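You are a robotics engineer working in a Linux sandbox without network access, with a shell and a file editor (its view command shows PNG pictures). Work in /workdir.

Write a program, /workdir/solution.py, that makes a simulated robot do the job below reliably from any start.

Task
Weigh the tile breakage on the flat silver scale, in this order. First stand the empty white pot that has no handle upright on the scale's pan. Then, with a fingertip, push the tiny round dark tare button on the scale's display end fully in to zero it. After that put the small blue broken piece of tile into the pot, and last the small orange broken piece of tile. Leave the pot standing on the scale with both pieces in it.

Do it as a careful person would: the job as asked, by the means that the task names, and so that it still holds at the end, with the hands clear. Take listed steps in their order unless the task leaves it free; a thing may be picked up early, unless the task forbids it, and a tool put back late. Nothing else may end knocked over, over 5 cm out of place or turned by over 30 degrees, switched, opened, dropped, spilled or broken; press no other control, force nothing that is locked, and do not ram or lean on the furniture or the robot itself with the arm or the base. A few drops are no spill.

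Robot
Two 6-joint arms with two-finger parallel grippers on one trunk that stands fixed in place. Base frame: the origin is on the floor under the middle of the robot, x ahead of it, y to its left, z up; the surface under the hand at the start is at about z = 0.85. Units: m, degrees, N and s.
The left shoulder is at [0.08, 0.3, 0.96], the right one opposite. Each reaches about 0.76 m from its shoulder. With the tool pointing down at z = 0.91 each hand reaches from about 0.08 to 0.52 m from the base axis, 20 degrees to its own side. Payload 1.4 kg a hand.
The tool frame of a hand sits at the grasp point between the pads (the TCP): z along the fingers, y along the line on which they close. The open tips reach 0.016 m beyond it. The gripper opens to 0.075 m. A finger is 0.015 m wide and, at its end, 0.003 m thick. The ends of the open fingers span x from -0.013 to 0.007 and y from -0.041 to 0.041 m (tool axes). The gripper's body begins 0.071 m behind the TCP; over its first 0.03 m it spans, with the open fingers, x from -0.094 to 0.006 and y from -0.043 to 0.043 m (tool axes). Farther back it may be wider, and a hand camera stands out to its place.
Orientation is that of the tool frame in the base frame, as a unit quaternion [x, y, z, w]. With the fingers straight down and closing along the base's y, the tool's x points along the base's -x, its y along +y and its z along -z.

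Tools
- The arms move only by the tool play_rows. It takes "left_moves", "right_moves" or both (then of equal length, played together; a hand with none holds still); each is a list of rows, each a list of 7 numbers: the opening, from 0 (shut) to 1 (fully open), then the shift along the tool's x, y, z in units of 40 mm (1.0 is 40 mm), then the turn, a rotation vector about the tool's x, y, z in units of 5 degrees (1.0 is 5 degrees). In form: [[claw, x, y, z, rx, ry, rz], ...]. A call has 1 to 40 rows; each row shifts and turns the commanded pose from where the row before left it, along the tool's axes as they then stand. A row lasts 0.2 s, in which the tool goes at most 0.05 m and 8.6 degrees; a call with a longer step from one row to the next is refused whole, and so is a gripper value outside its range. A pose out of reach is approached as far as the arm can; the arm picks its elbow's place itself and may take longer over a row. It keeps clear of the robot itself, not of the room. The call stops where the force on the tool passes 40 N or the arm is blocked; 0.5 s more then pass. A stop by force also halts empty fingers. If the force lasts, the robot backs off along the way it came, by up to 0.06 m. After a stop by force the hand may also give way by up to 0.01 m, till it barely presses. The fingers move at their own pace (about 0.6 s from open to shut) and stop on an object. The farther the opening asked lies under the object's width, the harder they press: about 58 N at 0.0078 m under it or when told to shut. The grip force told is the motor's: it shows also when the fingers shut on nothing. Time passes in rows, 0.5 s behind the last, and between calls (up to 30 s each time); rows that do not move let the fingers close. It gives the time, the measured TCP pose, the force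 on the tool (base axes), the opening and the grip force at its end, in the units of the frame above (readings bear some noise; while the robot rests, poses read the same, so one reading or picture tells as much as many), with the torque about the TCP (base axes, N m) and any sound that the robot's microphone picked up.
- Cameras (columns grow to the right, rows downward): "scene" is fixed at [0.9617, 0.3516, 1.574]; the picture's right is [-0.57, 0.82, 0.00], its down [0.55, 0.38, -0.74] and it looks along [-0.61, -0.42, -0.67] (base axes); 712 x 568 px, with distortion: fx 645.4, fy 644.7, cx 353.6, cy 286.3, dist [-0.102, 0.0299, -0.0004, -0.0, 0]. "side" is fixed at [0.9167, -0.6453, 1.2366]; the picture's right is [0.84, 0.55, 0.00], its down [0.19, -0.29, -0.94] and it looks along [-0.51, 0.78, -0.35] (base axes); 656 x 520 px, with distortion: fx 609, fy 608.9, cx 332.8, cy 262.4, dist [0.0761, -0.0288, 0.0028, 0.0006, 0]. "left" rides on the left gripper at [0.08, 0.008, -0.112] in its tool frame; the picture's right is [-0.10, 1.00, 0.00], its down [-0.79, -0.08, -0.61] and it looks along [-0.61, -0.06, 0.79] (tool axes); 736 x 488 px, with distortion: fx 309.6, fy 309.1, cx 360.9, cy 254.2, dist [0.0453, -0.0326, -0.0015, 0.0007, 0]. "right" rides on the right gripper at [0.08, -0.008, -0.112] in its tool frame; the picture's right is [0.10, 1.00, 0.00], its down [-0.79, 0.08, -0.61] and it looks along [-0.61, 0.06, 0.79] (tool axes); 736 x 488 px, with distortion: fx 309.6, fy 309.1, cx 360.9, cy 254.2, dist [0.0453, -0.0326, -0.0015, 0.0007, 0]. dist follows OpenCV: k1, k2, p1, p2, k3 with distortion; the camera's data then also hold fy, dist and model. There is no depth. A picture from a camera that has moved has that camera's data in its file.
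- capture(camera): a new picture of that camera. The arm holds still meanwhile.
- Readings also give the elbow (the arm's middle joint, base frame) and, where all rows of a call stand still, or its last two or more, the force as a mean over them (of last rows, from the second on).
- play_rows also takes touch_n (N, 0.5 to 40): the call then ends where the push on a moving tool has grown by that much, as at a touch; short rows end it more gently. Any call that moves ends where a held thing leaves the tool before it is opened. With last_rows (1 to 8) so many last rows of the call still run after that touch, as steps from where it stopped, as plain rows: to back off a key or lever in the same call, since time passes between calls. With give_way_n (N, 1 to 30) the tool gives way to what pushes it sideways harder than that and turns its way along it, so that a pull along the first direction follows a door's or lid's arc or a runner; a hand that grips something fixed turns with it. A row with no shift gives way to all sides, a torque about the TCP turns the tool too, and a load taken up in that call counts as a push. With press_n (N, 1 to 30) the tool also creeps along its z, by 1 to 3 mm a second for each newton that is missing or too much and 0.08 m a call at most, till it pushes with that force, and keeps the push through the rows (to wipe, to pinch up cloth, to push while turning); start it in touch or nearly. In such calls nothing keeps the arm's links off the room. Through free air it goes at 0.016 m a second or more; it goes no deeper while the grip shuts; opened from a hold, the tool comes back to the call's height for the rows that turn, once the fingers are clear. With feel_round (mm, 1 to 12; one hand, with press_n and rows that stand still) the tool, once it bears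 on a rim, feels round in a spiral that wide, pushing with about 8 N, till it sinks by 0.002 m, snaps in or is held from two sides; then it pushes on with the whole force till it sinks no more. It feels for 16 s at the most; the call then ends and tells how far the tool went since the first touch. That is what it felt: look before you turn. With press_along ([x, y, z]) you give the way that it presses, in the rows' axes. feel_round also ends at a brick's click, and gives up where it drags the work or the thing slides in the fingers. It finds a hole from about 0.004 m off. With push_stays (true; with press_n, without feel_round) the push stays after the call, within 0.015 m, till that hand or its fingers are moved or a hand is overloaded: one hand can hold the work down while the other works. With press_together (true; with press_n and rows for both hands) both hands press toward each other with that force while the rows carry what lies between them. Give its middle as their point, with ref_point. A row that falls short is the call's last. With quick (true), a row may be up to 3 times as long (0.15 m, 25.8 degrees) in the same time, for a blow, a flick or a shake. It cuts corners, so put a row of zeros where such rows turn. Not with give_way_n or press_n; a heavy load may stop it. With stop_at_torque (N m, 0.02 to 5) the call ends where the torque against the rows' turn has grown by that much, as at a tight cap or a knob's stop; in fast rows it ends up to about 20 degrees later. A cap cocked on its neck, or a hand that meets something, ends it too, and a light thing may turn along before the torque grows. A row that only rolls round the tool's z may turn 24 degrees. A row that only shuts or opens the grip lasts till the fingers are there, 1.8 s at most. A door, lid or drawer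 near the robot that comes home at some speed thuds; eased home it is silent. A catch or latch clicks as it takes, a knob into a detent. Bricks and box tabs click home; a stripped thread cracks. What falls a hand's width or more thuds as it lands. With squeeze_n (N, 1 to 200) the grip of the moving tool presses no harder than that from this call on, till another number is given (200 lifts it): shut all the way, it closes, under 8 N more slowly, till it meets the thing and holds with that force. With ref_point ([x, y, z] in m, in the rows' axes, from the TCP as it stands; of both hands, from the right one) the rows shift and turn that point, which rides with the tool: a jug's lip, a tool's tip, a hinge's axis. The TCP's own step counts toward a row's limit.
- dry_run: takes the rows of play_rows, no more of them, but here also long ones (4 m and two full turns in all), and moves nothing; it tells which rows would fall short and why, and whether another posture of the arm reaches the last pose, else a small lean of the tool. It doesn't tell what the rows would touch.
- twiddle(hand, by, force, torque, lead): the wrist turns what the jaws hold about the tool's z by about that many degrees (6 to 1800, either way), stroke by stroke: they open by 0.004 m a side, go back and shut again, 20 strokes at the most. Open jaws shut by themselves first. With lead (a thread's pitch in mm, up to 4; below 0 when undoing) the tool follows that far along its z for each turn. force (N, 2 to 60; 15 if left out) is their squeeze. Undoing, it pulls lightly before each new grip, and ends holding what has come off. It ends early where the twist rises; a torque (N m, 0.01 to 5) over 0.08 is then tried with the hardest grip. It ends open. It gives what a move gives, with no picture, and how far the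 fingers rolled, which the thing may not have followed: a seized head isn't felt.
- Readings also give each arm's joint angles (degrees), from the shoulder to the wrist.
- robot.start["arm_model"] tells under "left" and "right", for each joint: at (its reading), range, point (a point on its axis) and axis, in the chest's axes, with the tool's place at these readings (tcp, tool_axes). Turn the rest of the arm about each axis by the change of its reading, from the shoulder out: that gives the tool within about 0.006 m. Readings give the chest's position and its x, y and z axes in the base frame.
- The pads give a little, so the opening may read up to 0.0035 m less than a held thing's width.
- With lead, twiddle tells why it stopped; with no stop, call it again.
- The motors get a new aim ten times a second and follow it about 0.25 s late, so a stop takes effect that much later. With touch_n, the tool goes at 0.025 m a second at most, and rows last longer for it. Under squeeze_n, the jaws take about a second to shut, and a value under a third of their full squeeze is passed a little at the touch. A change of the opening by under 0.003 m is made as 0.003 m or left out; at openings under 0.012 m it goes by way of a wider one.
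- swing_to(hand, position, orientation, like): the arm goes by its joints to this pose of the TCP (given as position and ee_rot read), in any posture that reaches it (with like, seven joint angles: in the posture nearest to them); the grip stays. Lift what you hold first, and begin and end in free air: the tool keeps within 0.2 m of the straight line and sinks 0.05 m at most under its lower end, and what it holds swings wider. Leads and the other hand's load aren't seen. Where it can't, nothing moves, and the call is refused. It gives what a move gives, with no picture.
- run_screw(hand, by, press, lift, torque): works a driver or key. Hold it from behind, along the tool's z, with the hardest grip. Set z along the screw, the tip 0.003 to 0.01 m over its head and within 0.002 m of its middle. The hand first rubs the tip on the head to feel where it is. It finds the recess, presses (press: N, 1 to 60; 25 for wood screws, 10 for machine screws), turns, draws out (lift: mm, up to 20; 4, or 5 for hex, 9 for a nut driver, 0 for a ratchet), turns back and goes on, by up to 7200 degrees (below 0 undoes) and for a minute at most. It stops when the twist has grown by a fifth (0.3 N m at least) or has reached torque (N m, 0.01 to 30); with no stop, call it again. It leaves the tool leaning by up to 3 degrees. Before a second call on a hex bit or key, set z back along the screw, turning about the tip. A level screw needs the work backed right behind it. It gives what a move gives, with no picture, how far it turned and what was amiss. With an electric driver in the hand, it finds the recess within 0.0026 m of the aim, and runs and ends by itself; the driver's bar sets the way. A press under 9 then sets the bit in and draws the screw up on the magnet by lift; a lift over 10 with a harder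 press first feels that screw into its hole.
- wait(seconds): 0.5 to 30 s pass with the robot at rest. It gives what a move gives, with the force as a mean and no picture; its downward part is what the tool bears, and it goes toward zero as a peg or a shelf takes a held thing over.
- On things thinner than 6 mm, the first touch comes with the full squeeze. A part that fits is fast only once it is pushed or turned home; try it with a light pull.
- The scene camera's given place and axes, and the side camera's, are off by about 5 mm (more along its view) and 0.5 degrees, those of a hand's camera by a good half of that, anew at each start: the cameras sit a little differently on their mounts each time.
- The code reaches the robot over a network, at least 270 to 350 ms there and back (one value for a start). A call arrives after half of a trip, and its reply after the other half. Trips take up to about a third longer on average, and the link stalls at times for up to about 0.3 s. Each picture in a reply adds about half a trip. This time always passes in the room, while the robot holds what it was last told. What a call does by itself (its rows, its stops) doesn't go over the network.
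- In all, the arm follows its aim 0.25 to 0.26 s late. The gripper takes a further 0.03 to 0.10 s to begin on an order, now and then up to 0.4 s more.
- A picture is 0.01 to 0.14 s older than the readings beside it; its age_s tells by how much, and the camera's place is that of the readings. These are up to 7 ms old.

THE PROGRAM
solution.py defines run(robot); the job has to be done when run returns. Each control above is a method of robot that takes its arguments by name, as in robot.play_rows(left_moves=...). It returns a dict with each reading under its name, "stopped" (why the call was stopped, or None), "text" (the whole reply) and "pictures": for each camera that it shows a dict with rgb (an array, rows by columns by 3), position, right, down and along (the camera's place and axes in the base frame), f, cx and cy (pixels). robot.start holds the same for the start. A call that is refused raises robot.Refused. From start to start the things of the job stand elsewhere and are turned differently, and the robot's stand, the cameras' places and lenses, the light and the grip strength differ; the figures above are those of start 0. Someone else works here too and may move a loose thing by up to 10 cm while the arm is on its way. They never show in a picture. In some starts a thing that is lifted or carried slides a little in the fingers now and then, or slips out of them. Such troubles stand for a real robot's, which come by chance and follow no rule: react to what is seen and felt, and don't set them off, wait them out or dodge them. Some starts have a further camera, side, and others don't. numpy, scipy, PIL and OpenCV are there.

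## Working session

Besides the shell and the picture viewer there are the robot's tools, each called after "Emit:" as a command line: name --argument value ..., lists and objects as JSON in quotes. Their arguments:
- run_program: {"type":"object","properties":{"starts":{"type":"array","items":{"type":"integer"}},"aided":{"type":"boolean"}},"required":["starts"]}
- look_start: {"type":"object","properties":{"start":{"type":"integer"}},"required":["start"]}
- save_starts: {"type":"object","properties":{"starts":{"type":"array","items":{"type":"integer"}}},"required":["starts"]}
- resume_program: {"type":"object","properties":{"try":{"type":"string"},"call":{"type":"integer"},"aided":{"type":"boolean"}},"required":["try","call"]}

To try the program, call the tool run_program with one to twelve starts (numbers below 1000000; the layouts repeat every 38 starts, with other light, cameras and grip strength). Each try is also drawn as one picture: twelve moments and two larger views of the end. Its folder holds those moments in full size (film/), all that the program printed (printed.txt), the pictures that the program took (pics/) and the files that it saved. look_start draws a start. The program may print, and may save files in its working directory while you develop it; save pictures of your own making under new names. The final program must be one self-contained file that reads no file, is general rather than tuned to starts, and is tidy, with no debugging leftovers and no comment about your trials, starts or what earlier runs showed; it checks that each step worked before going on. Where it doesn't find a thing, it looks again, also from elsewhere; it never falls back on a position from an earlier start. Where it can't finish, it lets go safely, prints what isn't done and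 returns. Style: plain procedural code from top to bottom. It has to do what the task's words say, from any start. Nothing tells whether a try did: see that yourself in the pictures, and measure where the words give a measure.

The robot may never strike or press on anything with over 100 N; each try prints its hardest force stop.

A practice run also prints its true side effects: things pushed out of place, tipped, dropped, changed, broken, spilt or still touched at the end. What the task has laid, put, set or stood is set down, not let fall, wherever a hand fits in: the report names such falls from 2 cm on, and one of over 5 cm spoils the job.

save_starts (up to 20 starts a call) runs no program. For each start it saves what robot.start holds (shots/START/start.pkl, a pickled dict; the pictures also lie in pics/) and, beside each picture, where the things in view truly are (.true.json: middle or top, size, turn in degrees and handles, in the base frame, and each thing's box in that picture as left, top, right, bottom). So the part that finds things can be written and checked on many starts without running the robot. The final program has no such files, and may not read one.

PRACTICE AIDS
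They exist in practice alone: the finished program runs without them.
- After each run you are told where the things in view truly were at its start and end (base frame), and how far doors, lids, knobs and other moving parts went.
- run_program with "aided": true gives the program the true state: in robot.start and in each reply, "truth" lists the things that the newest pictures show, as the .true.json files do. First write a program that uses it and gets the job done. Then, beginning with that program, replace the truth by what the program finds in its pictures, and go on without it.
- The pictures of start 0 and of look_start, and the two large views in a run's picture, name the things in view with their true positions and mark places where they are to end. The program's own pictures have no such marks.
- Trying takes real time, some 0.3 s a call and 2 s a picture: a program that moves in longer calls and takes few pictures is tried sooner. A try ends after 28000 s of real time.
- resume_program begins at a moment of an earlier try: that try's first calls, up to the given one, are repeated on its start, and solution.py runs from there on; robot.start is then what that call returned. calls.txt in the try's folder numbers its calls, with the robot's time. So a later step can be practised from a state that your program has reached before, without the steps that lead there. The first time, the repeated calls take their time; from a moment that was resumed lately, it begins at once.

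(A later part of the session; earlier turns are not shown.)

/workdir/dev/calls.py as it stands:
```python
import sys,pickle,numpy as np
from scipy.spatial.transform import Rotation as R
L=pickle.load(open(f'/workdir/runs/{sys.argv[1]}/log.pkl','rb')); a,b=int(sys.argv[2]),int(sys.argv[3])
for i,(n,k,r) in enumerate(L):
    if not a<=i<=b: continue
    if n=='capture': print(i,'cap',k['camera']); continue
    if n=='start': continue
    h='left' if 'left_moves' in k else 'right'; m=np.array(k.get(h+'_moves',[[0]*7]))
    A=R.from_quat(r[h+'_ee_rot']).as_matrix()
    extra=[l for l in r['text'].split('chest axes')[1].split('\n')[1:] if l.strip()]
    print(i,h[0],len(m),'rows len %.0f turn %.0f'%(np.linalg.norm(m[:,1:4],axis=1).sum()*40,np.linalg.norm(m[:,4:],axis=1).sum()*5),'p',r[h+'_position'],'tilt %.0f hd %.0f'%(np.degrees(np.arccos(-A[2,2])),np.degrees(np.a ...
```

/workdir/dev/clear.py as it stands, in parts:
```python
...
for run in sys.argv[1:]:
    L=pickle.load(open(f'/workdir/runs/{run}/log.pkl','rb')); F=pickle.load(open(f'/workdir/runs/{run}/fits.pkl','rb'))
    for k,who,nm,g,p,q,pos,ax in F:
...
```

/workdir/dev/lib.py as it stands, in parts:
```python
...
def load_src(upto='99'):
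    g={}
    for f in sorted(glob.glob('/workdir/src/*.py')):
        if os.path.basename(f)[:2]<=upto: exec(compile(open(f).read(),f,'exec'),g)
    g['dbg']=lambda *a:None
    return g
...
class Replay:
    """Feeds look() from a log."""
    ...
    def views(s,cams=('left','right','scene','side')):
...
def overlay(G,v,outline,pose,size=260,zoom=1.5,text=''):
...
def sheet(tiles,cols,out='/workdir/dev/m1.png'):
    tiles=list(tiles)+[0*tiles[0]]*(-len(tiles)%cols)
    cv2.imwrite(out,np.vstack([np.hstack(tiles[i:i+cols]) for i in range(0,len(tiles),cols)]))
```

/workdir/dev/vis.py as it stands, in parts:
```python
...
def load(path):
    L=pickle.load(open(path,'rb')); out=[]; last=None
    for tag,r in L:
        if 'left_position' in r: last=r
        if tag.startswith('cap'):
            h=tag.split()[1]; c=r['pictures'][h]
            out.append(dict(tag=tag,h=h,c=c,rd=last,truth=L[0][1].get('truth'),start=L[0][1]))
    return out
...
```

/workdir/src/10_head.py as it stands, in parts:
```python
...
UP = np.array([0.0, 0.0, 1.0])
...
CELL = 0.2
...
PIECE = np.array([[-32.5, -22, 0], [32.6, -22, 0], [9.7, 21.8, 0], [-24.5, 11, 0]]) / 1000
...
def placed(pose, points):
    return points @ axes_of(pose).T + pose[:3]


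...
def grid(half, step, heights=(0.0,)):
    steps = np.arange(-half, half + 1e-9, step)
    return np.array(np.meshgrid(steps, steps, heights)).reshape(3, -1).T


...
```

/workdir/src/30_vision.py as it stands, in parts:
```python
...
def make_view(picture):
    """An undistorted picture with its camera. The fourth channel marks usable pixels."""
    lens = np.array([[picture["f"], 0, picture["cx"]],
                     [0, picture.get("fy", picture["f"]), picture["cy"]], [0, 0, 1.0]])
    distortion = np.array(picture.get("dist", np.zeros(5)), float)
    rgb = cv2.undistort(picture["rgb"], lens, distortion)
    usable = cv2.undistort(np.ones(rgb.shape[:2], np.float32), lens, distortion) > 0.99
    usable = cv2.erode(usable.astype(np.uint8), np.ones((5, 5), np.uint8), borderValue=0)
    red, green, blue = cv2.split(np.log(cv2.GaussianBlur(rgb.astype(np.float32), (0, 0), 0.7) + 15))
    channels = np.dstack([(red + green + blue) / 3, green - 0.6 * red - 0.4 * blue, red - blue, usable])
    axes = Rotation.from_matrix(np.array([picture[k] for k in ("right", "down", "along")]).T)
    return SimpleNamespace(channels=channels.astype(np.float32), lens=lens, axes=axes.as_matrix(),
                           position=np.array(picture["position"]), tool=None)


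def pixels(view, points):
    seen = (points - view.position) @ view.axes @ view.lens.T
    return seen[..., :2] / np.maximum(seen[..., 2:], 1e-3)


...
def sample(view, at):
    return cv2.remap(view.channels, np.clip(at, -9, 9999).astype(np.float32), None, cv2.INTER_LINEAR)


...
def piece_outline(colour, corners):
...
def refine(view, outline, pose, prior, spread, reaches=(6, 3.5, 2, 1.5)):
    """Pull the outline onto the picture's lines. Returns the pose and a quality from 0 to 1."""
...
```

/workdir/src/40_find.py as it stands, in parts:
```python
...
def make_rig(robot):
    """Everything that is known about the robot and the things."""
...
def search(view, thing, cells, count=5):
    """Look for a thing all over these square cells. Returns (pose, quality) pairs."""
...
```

View /workdir/dev/m1.png

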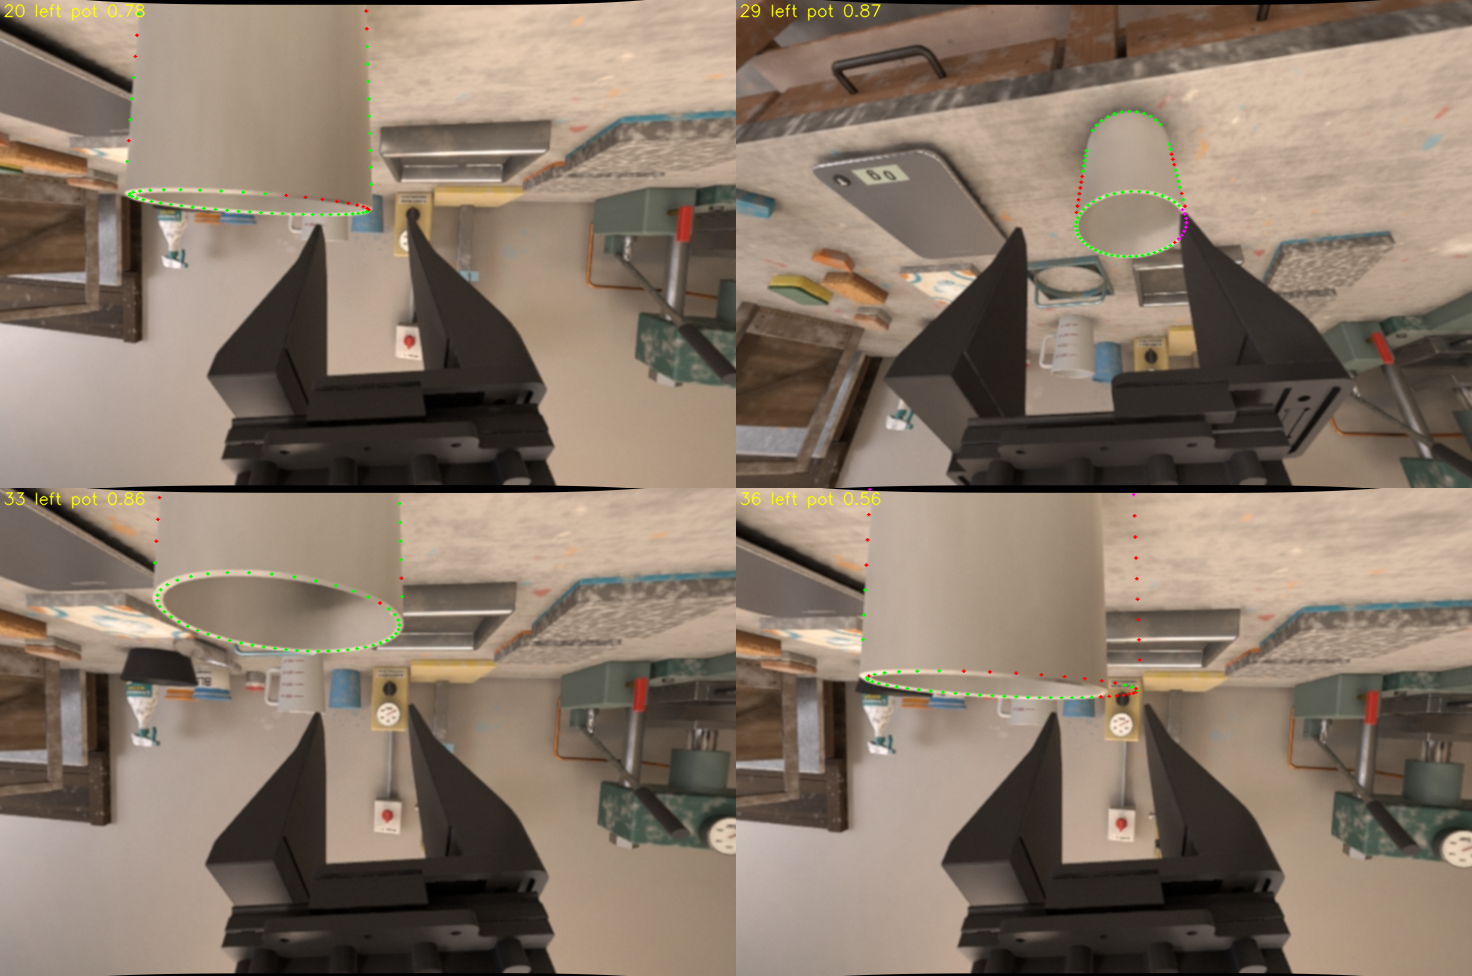

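```bash
cd /workdir; cat > dev/tr.py <<'E'
import sys,pickle
L=pickle.load(open(f'/workdir/runs/{sys.argv[1]}/log.pkl','rb')); last={}
for i,(n,k,r) in enumerate(L):
    for j,t in enumerate([t for t in r.get('truth') or [] if any(w in t['name'] for w in('mixing','piece'))or t['name']=='kitchen scale']):
        key=(t['name'],tuple(t['centre']),t.get('yaw'),t.get('tilt'))
        if key not in last: last[key]=1; print(i,t['name'][:12],t['centre'],t.get('yaw'),t.get('tilt'),end=' | ')
print()
E
python3 dev/tr.py 009_start14; python3 dev/tr.py 009_start18;  grep -E "^\[(2|3)[0-9]\]" runs/009_start14/notes.txt | cut -c1-150;  grep -E "^\[(8|9)[0-9]\]" runs/009_start18/notes.txt | cut -c1-150; python3 dev/ov.py 009_start14 45 51 59 65; ls runs/009_start14/film
```

```text
0 mixing pot [0.501, 0.267, 0.908] 2.0 0 | 0 broken tile  [0.573, -0.257, 0.859] -1.0 0 | 0 broken tile  [0.595, -0.342, 0.859] 120.0 0 | 0 kitchen scal [0.54, -0.05, 0.859] -90.0 0 | 22 mixing pot [0.494, 0.267, 0.909] -7.0 2 | 23 mixing pot [0.488, 0.267, 0.934] -7.0 3 | 24 mixing pot [0.494, 0.267, 0.952] -7.0 2 | 25 mixing pot [0.556, -0.043, 0.961] -36.0 3 | 27 mixing pot [0.558, -0.044, 0.935] -36.0 2 | 28 mixing pot [0.564, -0.047, 0.928] -36.0 3 | 30 mixing pot [0.562, -0.046, 0.928] -36.0 3 | 32 mixing pot [0.562, -0.046, 0.928] -36.0 4 | 33 mixing pot [0.564, -0.049, 0.926] -34.0 0 | 41 mixing pot [0.534, -0.044, 0.926] -34.0 0 | 46 mixing pot [0.541, -0.041, 0.926] -34.0 0 | 75 broken tile  [0.572, -0.259, 0.859] -2.0 0 | 76 broken tile  [0.571, -0.259, 0.896] -2.0 0 | 77 broken tile  [0.575, -0.259, 1.02] -3.0 14 | 78 broken tile  [0.576, -0.257, 1.036] -3.0 16 | 80 broken tile  [0.553, -0.053, 1.055] 22.0 25 | 81 broken tile  [0.558, -0.051, 1.045] 22.0 23 | 83 broken tile  [0.536, -0.044, 1.017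] 23.0 21 | 84 broken tile  [0.534, -0.043, 1.018] 23.0 21 | 86 broken tile  [0.534, -0.043, 0.987] 23.0 21 | 87 broken tile  [0.534, -0.043, 0.972] 23.0 21 | 88 mixing pot [0.542, -0.041, 0.926] -33.0 0 | 88 broken tile  [0.543, -0.034, 0.881] 27.0 0 | 104 broken tile  [0.596, -0.342, 0.859] 119.0 0 | 105 broken tile  [0.594, -0.341, 0.887] 119.0 1 | 106 broken tile  [0.6, -0.342, 1.04] 117.0 19 | 107 broken tile  [0.599, -0.342, 1.04] 117.0 19 | 108 broken tile  [0.535, -0.051, 1.055] -156.0 14 | 109 broken tile  [0.535, -0.051, 1.032] -156.0 12 | 110 broken tile  [0.535, -0.05, 1.033] -156.0 12 | 111 broken tile  [0.537, -0.046, 1.015] -156.0 13 | 112 broken tile  [0.537, -0.046, 1.013] -156.0 13 | 114 broken tile  [0.534, -0.047, 0.993] -156.0 13 | 115 broken tile  [0.535, -0.047, 0.986] -156.0 13 | 116 broken tile  [0.544, -0.034, 0.881] 27.0 0 | 116 broken tile  [0.538, -0.041, 0.899] -156.0 0 | 
0 mixing pot [0.612, 0.123, 0.908] -118.0 0 | 0 broken tile  [0.508, -0.18, 0.859] -10.0 0 | 0 broken tile  [0.627, -0.317, 0.859] 3.0 0 | 0 kitchen scal [0.54, -0.05, 0.859] -90.0 0 | 23 mixing pot [0.603, 0.125, 0.91] -128.0 3 | 24 mixing pot [0.603, 0.125, 0.958] -128.0 3 | 25 mixing pot [0.604, 0.126, 0.958] -128.0 3 | 26 mixing pot [0.551, -0.037, 0.95] -142.0 4 | 28 mixing pot [0.561, -0.042, 0.941] -142.0 4 | 30 mixing pot [0.562, -0.043, 0.928] -142.0 4 | 32 mixing pot [0.564, -0.044, 0.928] -142.0 4 | 33 mixing pot [0.565, -0.046, 0.926] -140.0 0 | 62 broken tile  [0.508, -0.178, 0.859] -10.0 0 | 63 broken tile  [0.504, -0.179, 0.884] -10.0 2 | 64 broken tile  [0.512, -0.177, 1.044] -11.0 6 | 66 broken tile  [0.555, -0.045, 1.037] 21.0 30 | 68 broken tile  [0.56, -0.042, 1.011] 22.0 29 | 69 broken tile  [0.56, -0.043, 1.01] 22.0 29 | 70 broken tile  [0.561, -0.045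, 1.018] 22.0 30 | 72 broken tile  [0.561, -0.047, 0.988] 22.0 31 | 73 broken tile  [0.561, -0.047, 0.976] 22.0 31 | 74 broken tile  [0.561, -0.047, 0.975] 22.0 31 | 75 broken tile  [0.562, -0.047, 0.975] 22.0 31 | 76 mixing pot [0.567, -0.042, 0.926] -140.0 0 | 76 broken tile  [0.561, -0.032, 0.881] 24.0 0 | 103 broken tile  [0.627, -0.316, 0.859] 3.0 0 | 104 broken tile  [0.63, -0.316, 0.898] 4.0 5 | 105 broken tile  [0.632, -0.317, 1.013] 4.0 19 | 107 broken tile  [0.567, -0.036, 1.046] 23.0 22 | 108 broken tile  [0.562, -0.033, 1.036] 23.0 18 | 110 broken tile  [0.565, -0.034, 1.011] 23.0 16 | 111 broken tile  [0.567, -0.035, 1.004] 23.0 17 | 112 broken tile  [0.567, -0.037, 1.008] 22.0 18 | 113 broken tile  [0.567, -0.036, 1.015] 23.0 18 | 115 broken tile  [0.566, -0.039, 0.981] 23.0 18 | 116 broken tile  [0.568, -0.038, 0.97] 23.0 19 | 117 broken tile  [0.567, -0.039, 0.966] 23.0 18 | 118 mixing pot [0.569, -0.041, 0.926] -141.0 0 | 118 broken tile  [0.562, -0.025, 0.881] 25.0 0 | 118 broken tile  [0.573, -0.046, 0.902] 35.0 53 | 
[22] set_fingers left 0.0 0.0041
[26] fit spot scale q 0.76 moved [0.4, 0.0, 0.1] yaw 0.1 lean [0.4, -0.1]
[26] fit carry_pot pot q 0.86 moved [-8.5, 2.4, 2.4] yaw 0.0 lean [-2.2, -1.0]
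[31] fit spot scale q 0.78 moved [-0.0, -0.1, -0.1] yaw -0.0 lean [0.5, 0.1]
[31] fit carry_pot pot q 0.79 moved [-10.8, -0.3, 3.8] yaw 0.0 lean [-2.4, -2.0]
[37] fit spot scale q 0.79 moved [-0.3, -0.5, 0.4] yaw -0.1 lean [0.4, 0.2]
[37] fit spot pot q 0.93 moved [3.1, -1.1, 1.9] yaw 0.0 lean [0.2, 0.0]
[37] pot_is_on_pan True [0.0032, -0.0012, 0.0009]
[37] same_figures False 0.226 std 0.2266 0.1986
[38] fit spot scale q 0.79 moved [0.5, 0.4, -0.6] yaw 0.1 lean [0.6, 0.2]
[39] set_fingers right 0.0 0.0
[80] fit spot scale q 0.63 moved [-0.8, 1.0, -0.8] yaw 0.3 lean [1.5, -1.4]
[80] search scale [([0.545, -0.034], 0.63), ([0.474, 0.145], 0.38), ([0.468, -0.047], 0.3)]
[80] same_figures False 0.224 std 0.2559 0.244
[80] fit spot pot q 0.69 moved [-1.3, 10.9, -3.0] yaw 0.0 lean [1.0, -2.1]
[80] search pot [([0.564, -0.031], 0.69), ([0.559, 0.095], 0.29), ([0.409, -0.102], 0.25)]
[80] pot_is_on_pan True [0.0067, 0.0039, 0.0032]
[82] fit spot orange q 0.58 moved [4.7, -13.7, 16.3] yaw -0.4 lean [0.5, -3.2]
[82] search orange piece [([0.636, -0.316], 0.57), ([0.738, -0.366], 0.43), ([0.704, -0.214], 0.26)]
[82] plan_pinch open 0.0638 tilt 26 roll 0 dir 90
[87] fit spot orange q 0.37 moved [20.1, -3.4, 18.3] yaw -1.9 lean [-3.1, -8.6]
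[87] close_in SETBACK the orange piece is no longer where it was
[92] fit spot orange q 0.71 moved [6.8, -2.3, 4.7] yaw -0.5 lean [0.1, -4.0]
[92] plan_pinch open 0.0638 tilt 26 roll 0 dir 90
[97] fit spot orange q 0.73 moved [11.0, -3.4, 5.8] yaw 0.4 lean [-0.2, -3.4]
00_0s.png
01_12s.png
02_43s.png
03_63s.png
04_73s.png
05_94s.png
06_106s.png
07_130s.png
08_147s.png
09_173s.png
10_192s.png
11_226s.png
```

```bash
cd /workdir; python3 dev/ov.py 009_start18 80 82 87 97; python3 - <<'E'
import json
d=json.load(open('/workdir/start0/pics/000_scene.true.json')) if __import__('os').path.exists('/workdir/start0/pics/000_scene.true.json') else json.load(open(__import__('glob').glob('/workdir/shots/0/pics/*scene*.true.json')[0]))
for k in d:
    if k!='things': print(k,str(d[k])[:600])
for t in d['things']:
    if 'scale' in t['name'] or 'mixing' in t['name']: print(t)
E
python3 dev/calls.py 009_start18 79 98 | cut -c1-170
```

```text
time_s 0.0
{'name': 'mixing pot', 'centre': [0.544, 0.225, 0.908], 'size': [0.104, 0.101, 0.115], 'yaw': -106.0, 'tilt': 0, 'foot_top_z': [0.85, 0.965], 'box': [430, 403, 525, 525]}
{'name': 'kitchen scale pan', 'top': [0.558, -0.05, 0.868], 'size': [0.146, 0.14], 'yaw': -90.0}
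{'name': 'kitchen scale tare button', 'centre': [0.454, -0.105, 0.869], 'handles': [[0.454, -0.105, 0.871]], 'moves': 'slides', 'axis': [0.0, 0.0, -1.0], 'now': -0.0, 'shut_open': [0.0, 0.002], 'box': [296, 327, 308, 336]}
{'name': 'kitchen scale', 'centre': [0.54, -0.05, 0.859], 'size': [0.17, 0.22, 0.018], 'yaw': -90.0, 'tilt': 0, 'foot_top_z': [0.85, 0.868], 'box': [201, 318, 383, 468]}
79 r 8 rows len 185 turn 28 p [0.3944, -0.1217, 1.0435] tilt 20 hd 28 gap 0.0747 F [-0.9, -2.7, -1.9] q [28, 17, 0, 70, 73, 90, 0]
80 cap right
81 r 9 rows len 219 turn 30 p [0.5096, -0.3064, 1.0563] tilt 26 hd -0 gap 0.0747 F [-4.3, -0.2, -2.6] q [-1, 30, 0, 50, 74, 90, -1]
82 cap right
83 r 3 rows len 0 turn 0 p [0.5089, -0.3075, 1.0564] tilt 26 hd -0 gap 0.0648 F [-6.4, 0.2, -3.7] q [-1, 30, 0, 50, 74, 90, 0]
84 r 5 rows len 120 turn 21 p [0.6274, -0.3157, 1.0535] tilt 45 hd 8 gap 0.0648 F [-12.4, 1.4, -7.2] q [-3, 43, 0, 37, 56, 84, -9]
85 r 7 rows len 132 turn 14 p [0.6321, -0.3174, 0.9246] tilt 32 hd 9 gap 0.0648 F [4.2, -0.6, 2.0] q [-3, 55, 0, 40, 54, 83, -10]
86 r 3 rows len 5 turn 5 p [0.6299, -0.3173, 0.9183] tilt 28 hd 9 gap 0.0648 F [-7.2, 0.1, -0.4] q [-3, 66, 0, 19, 68, 84, -10]
87 cap right
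88 r 3 rows len 0 turn 0 p [0.628, -0.3177, 0.92] tilt 28 hd 9 gap 0.0747 F [-2.4, -0.8, 0.4] q [-3, 65, 0, 20, 68, 84, -10]
89 r 3 rows len 40 turn 8 p [0.6254, -0.3164, 0.9338] tilt 32 hd 9 gap 0.0747 F [9.8, -0.3, 2.4] q [-3, 52, 0, 42, 54, 84, -10]
90 r 6 rows len 116 turn 14 p [0.6324, -0.3177, 1.0564] tilt 47 hd 8 gap 0.0747 F [-7.4, 0.6, -5.4] q [-3, 42, 0, 38, 53, 83, -10]
91 r 5 rows len 111 turn 23 p [0.5222, -0.3159, 1.0557] tilt 27 hd -2 gap 0.0747 F [-3.5, 0.1, -4.3] q [-2, 34, 0, 44, 76, 90, 0]
92 cap right
93 r 3 rows len 0 turn 0 p [0.5201, -0.3158, 1.0566] tilt 26 hd -2 gap 0.0629 F [-2.3, 0.0, -2.7] q [-2, 34, 0, 44, 76, 90, 0]
94 r 5 rows len 106 turn 21 p [0.624, -0.312, 1.0575] tilt 46 hd 8 gap 0.0629 F [-12.5, 1.5, -6.1] q [-2, 40, 0, 42, 52, 84, -8]
95 r 7 rows len 137 turn 15 p [0.63, -0.3165, 0.9248] tilt 32 hd 8 gap 0.0629 F [-13.0, 0.8, -3.2] q [-3, 54, 0, 41, 54, 84, -9]
96 r 3 rows len 6 turn 5 p [0.623, -0.3156, 0.9142] tilt 27 hd 8 gap 0.0629 F [-2.4, 0.4, -0.7] q [-3, 61, 0, 28, 64, 84, -9]
97 cap right
98 r 4 rows len 27 turn 1 p [0.6373, -0.3158, 0.8919] tilt 27 hd 9 gap 0.0629 F [4.5, -0.4, -0.1] q [-3, 68, 0, 20, 65, 84, -9]
```

View /workdir/dev/m1.png

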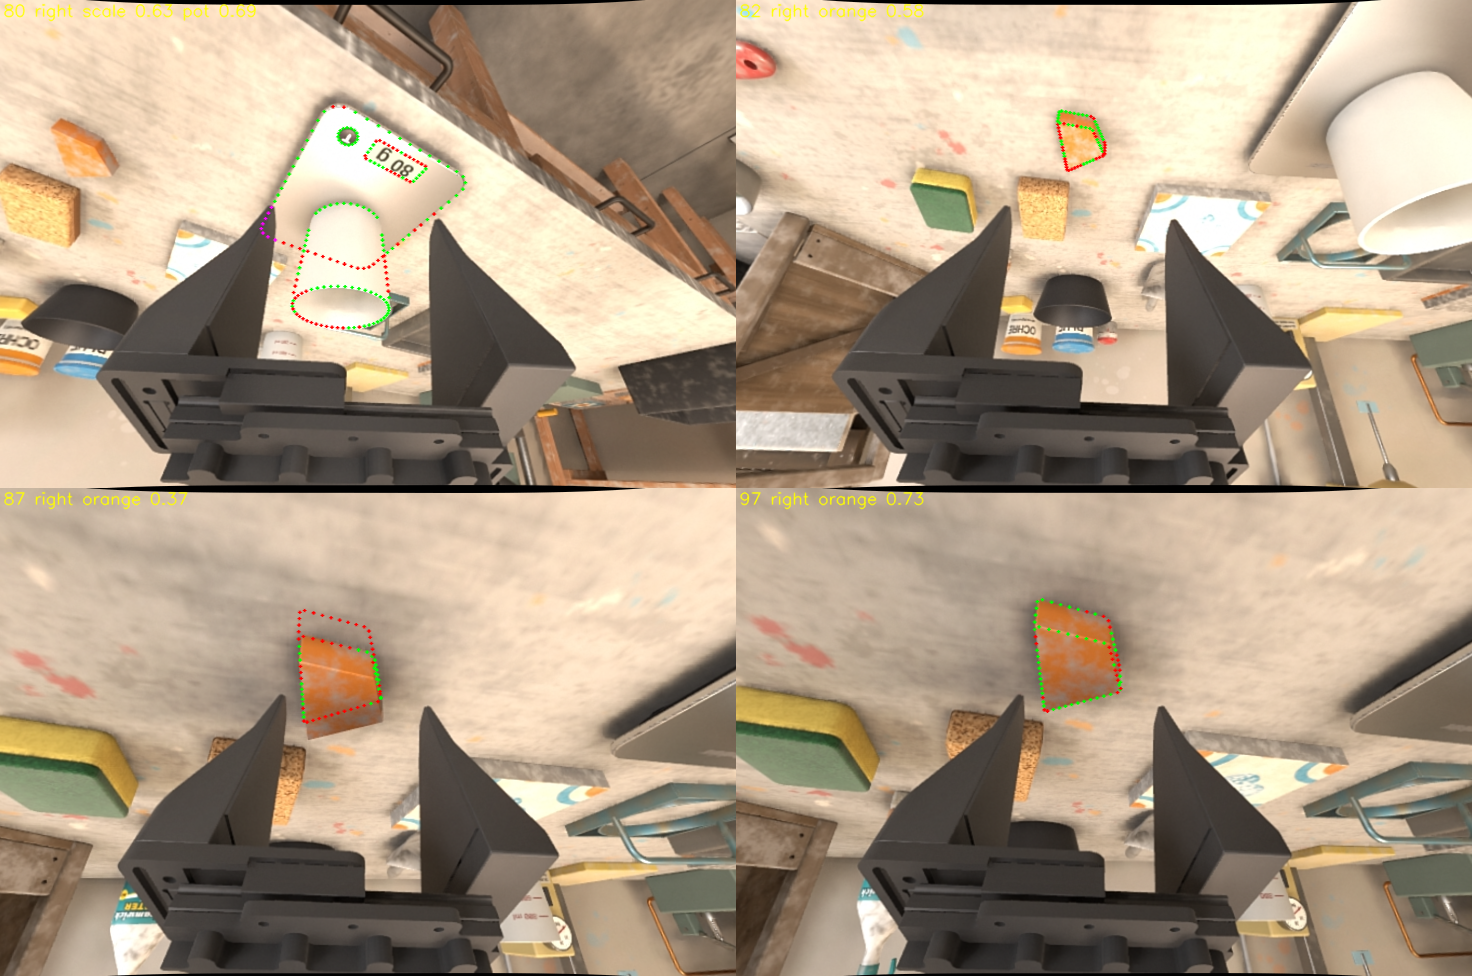

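```bash
cd /workdir; python3 dev/ov.py 009_start14 38 42 45 59; python3 - <<'E'
import cv2,numpy as np
a=cv2.imread('/workdir/dev/m1.png'); cv2.imwrite('/workdir/dev/m1.png',cv2.resize(a,None,fx=.8,fy=.8,interpolation=cv2.INTER_AREA))
E
sed -n 40,49p runs/009_start14/calls.txt | cut -c1-100
```

```text
40 90.1 s play_rows
41 92.3 s play_rows
42 92.7 s capture
43 94.4 s play_rows
44 95.7 s play_rows
45 96.0 s capture
46 99.9 s play_rows
47 101.4 s play_rows
48 103.8 s play_rows
49 105.6 s play_rows
```

View /workdir/dev/m1.png

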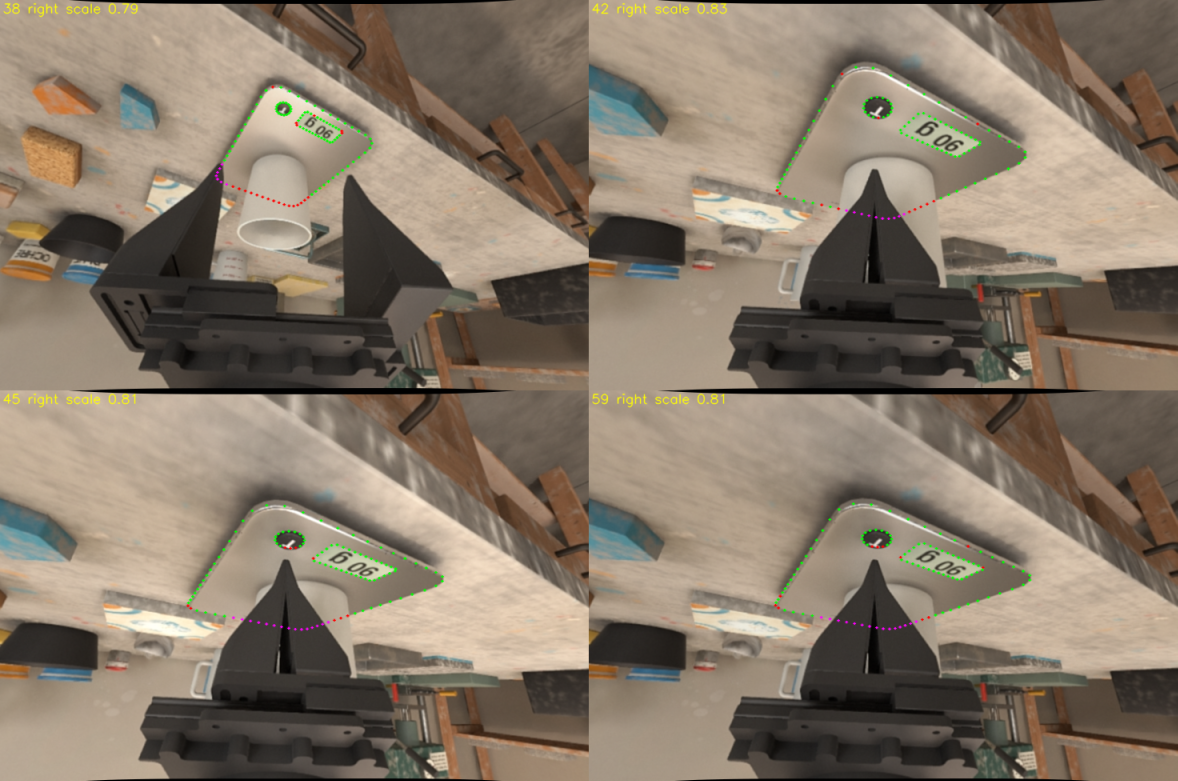

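```bash
cd /workdir; cat > dev/tone.py <<'E'
import sys; sys.path.insert(0,'/workdir/dev')
from lib import *
def variant(expr):
    g={}
    for f in sorted(glob.glob('/workdir/src/*.py')):
        s=open(f).read()
        if expr and '30_' in f:
            a='np.log(cv2.GaussianBlur(rgb.astype(np.float32), (0, 0), 0.7) + 15)'; assert a in s
            s=s.replace(a,'(lambda v:'+expr+')(cv2.GaussianBlur(rgb.astype(np.float32), (0, 0), 0.7))')
        exec(compile(s,f,'exec'),g)
    return g
expr=sys.argv[1]; G=variant(expr); globals().update(G)
OUT=dict(pot=pot_outline,scale=scale_outline,blue=piece_outline('blue',PIECE),orange=piece_outline('orange',PIECE))
Q={}; FP={}
for d in sorted(glob.glob('/workdir/runs/009_*')+glob.glob('/workdir/runs/008_start[2579]')):
    run=os.path.basename(d); R=Replay(G,run); F=pickle.load(open(d+'/fits.pkl','rb')); done=set()
    rig=make_rig(SimpleNamespace(start=R.start)); TH=dict(pot=rig.pot,scale=rig.scale,blue=rig.pieces[0],orange=rig.pieces[1])
    for i,c,v in R.views(('left','right')):
        for k,who,nm,g,p,q,pos,ax in F:
            if k!=i or who!='spot' or q<0.57: continue
            v.position,v.axes=pos,ax
            Q.setdefault(nm,[]).append(refine(v,OUT[nm],p,p,np.array([0.05,0.05,0.012,0.2,0.05,0.05]),(2,1.5))[1])
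            if nm not in done and nm!='scale':
                done.add(nm); t=TH[nm]; u=pixels(v,p[:3]); 
                res=search(v,t,p[:3]-t.height*UP+grid(CELL/2,CELL),4)
                FP.setdefault(nm,[]).append(max([0]+[qq for pp,qq in res if np.linalg.norm(pixels(v,pp[:3])-u)>35]))
print(expr)
for nm in Q: print('  ',nm,len(Q[nm]),'true min/5%/median',np.round(np.percentile(Q[nm],[0,5,50]),2),'false median/max',np.round(np.percentile(FP.get(nm,[0]),[50,100]),2))
E
(python3 dev/tone.py "" > dev/t0.txt; python3 dev/tone.py "0.85*np.log(v+15)-0.2*np.log(270-v)" > dev/t1.txt) & (python3 dev/tone.py "0.75*np.log(v+15)-0.35*np.log(270-v)" > dev/t2.txt;  python3 dev/tone.py "np.log(v+15)-0.3*np.log(262-v)" > dev/t3.txt); wait; cat dev/t[0-3].txt
```

```text
   scale 149 true min/5%/median [0.63 0.72 0.79] false median/max [0. 0.]
   pot 142 true min/5%/median [0.58 0.67 0.85] false median/max [0.36 0.47]
   blue 52 true min/5%/median [0.61 0.64 0.7 ] false median/max [0.3  0.39]
   orange 56 true min/5%/median [0.57 0.66 0.73] false median/max [0.42 0.64]
0.85*np.log(v+15)-0.2*np.log(270-v)
   scale 149 true min/5%/median [0.75 0.78 0.82] false median/max [0. 0.]
   pot 142 true min/5%/median [0.62 0.69 0.86] false median/max [0.36 0.47]
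   blue 52 true min/5%/median [0.6  0.64 0.71] false median/max [0.33 0.42]
   orange 56 true min/5%/median [0.66 0.68 0.76] false median/max [0.42 0.66]
0.75*np.log(v+15)-0.35*np.log(270-v)
   scale 149 true min/5%/median [0.75 0.79 0.83] false median/max [0. 0.]
   pot 142 true min/5%/median [0.63 0.69 0.86] false median/max [0.35 0.46]
   blue 52 true min/5%/median [0.6  0.64 0.71] false median/max [0.37 0.47]
   orange 56 true min/5%/median [0.65 0.67 0.76] false median/max [0.46 0.69]
np.log(v+15)-0.3*np.log(262-v)
   scale 149 true min/5%/median [0.73 0.8  0.83] false median/max [0. 0.]
   pot 142 true min/5%/median [0.65 0.7  0.87] false median/max [0.37 0.49]
   blue 52 true min/5%/median [0.64 0.68 0.75] false median/max [0.4  0.52]
   orange 56 true min/5%/median [0.7  0.72 0.79] false median/max [0.5  0.71]
```

```bash
cd /workdir; python3 - <<'E'
f='src/30_vision.py'; s=open(f).read()
a='''    red, green, blue = cv2.split(np.log(cv2.GaussianBlur(rgb.astype(np.float32), (0, 0), 0.7) + 15))
'''
b='''    smooth = cv2.GaussianBlur(rgb.astype(np.float32), (0, 0), 0.7)
    red, green, blue = cv2.split(0.85 * np.log(smooth + 15) - 0.2 * np.log(270 - smooth))  # spreads highlights
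'''
assert a in s; open(f,'w').write(s.replace(a,b))
E
cat > dev/fp.py <<'E'
import sys; sys.path.insert(0,'/workdir/dev')
from lib import *
G=load_src(); globals().update(G)
tiles=[]; out=piece_outline('orange',PIECE)
def feat(v,p):
    w=np.random.default_rng(0).dirichlet(np.ones(4),200); at=pixels(v,placed(p,w@PIECE))[None]
    c=sample(v,at)[0]; m=np.median(v.channels[v.channels[...,3]>0],0)
    return np.r_[np.percentile(c[:,2],75)-m[2], np.percentile(c[:,1],25)-m[1]]
T=[];Fa=[]
for d in sorted(glob.glob('/workdir/runs/009_*')+glob.glob('/workdir/runs/008_start[2579]')):
    run=os.path.basename(d); R=Replay(G,run); F=pickle.load(open(d+'/fits.pkl','rb')); n=0
    rig=make_rig(SimpleNamespace(start=R.start)); t=rig.pieces[1]
    for i,c,v in R.views(('right',)):
        for k,who,nm,g,p,q,pos,ax in F:
            if k!=i or who!='spot' or q<0.57 or nm!='orange': continue
            v.position,v.axes=pos,ax; T.append(feat(v,p)); n+=1
            if n<=3:
                u=pixels(v,p[:3]); res=search(v,t,p[:3]-t.height*UP+grid(CELL/2,CELL),4)
                for pp,qq in res:
                    if np.linalg.norm(pixels(v,pp[:3])-u)>35 and qq>0.5:
                        f=feat(v,pp); Fa.append(f); tiles.append((qq,overlay(G,v,out,pp,110,2,'%.2f z%.3f %.2f %.2f'%(qq,pp[2],*f))))
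print('true',np.round(np.percentile(T,[0,5,50,95,100],axis=0),2).T); print('false',len(Fa),np.round(np.percentile(Fa,[0,50,100],axis=0),2).T)
sheet([t for q,t in sorted(tiles,key=lambda x:-x[0])[:12]],6)
E
python3 dev/fp.py
```

```text
true [[ 0.48  0.54  0.7   0.81  0.87]
 [-0.2  -0.15 -0.1  -0.08 -0.07]]
false 25 [[ 0.01  0.59  0.66]
 [-0.1  -0.05  0.02]]
```

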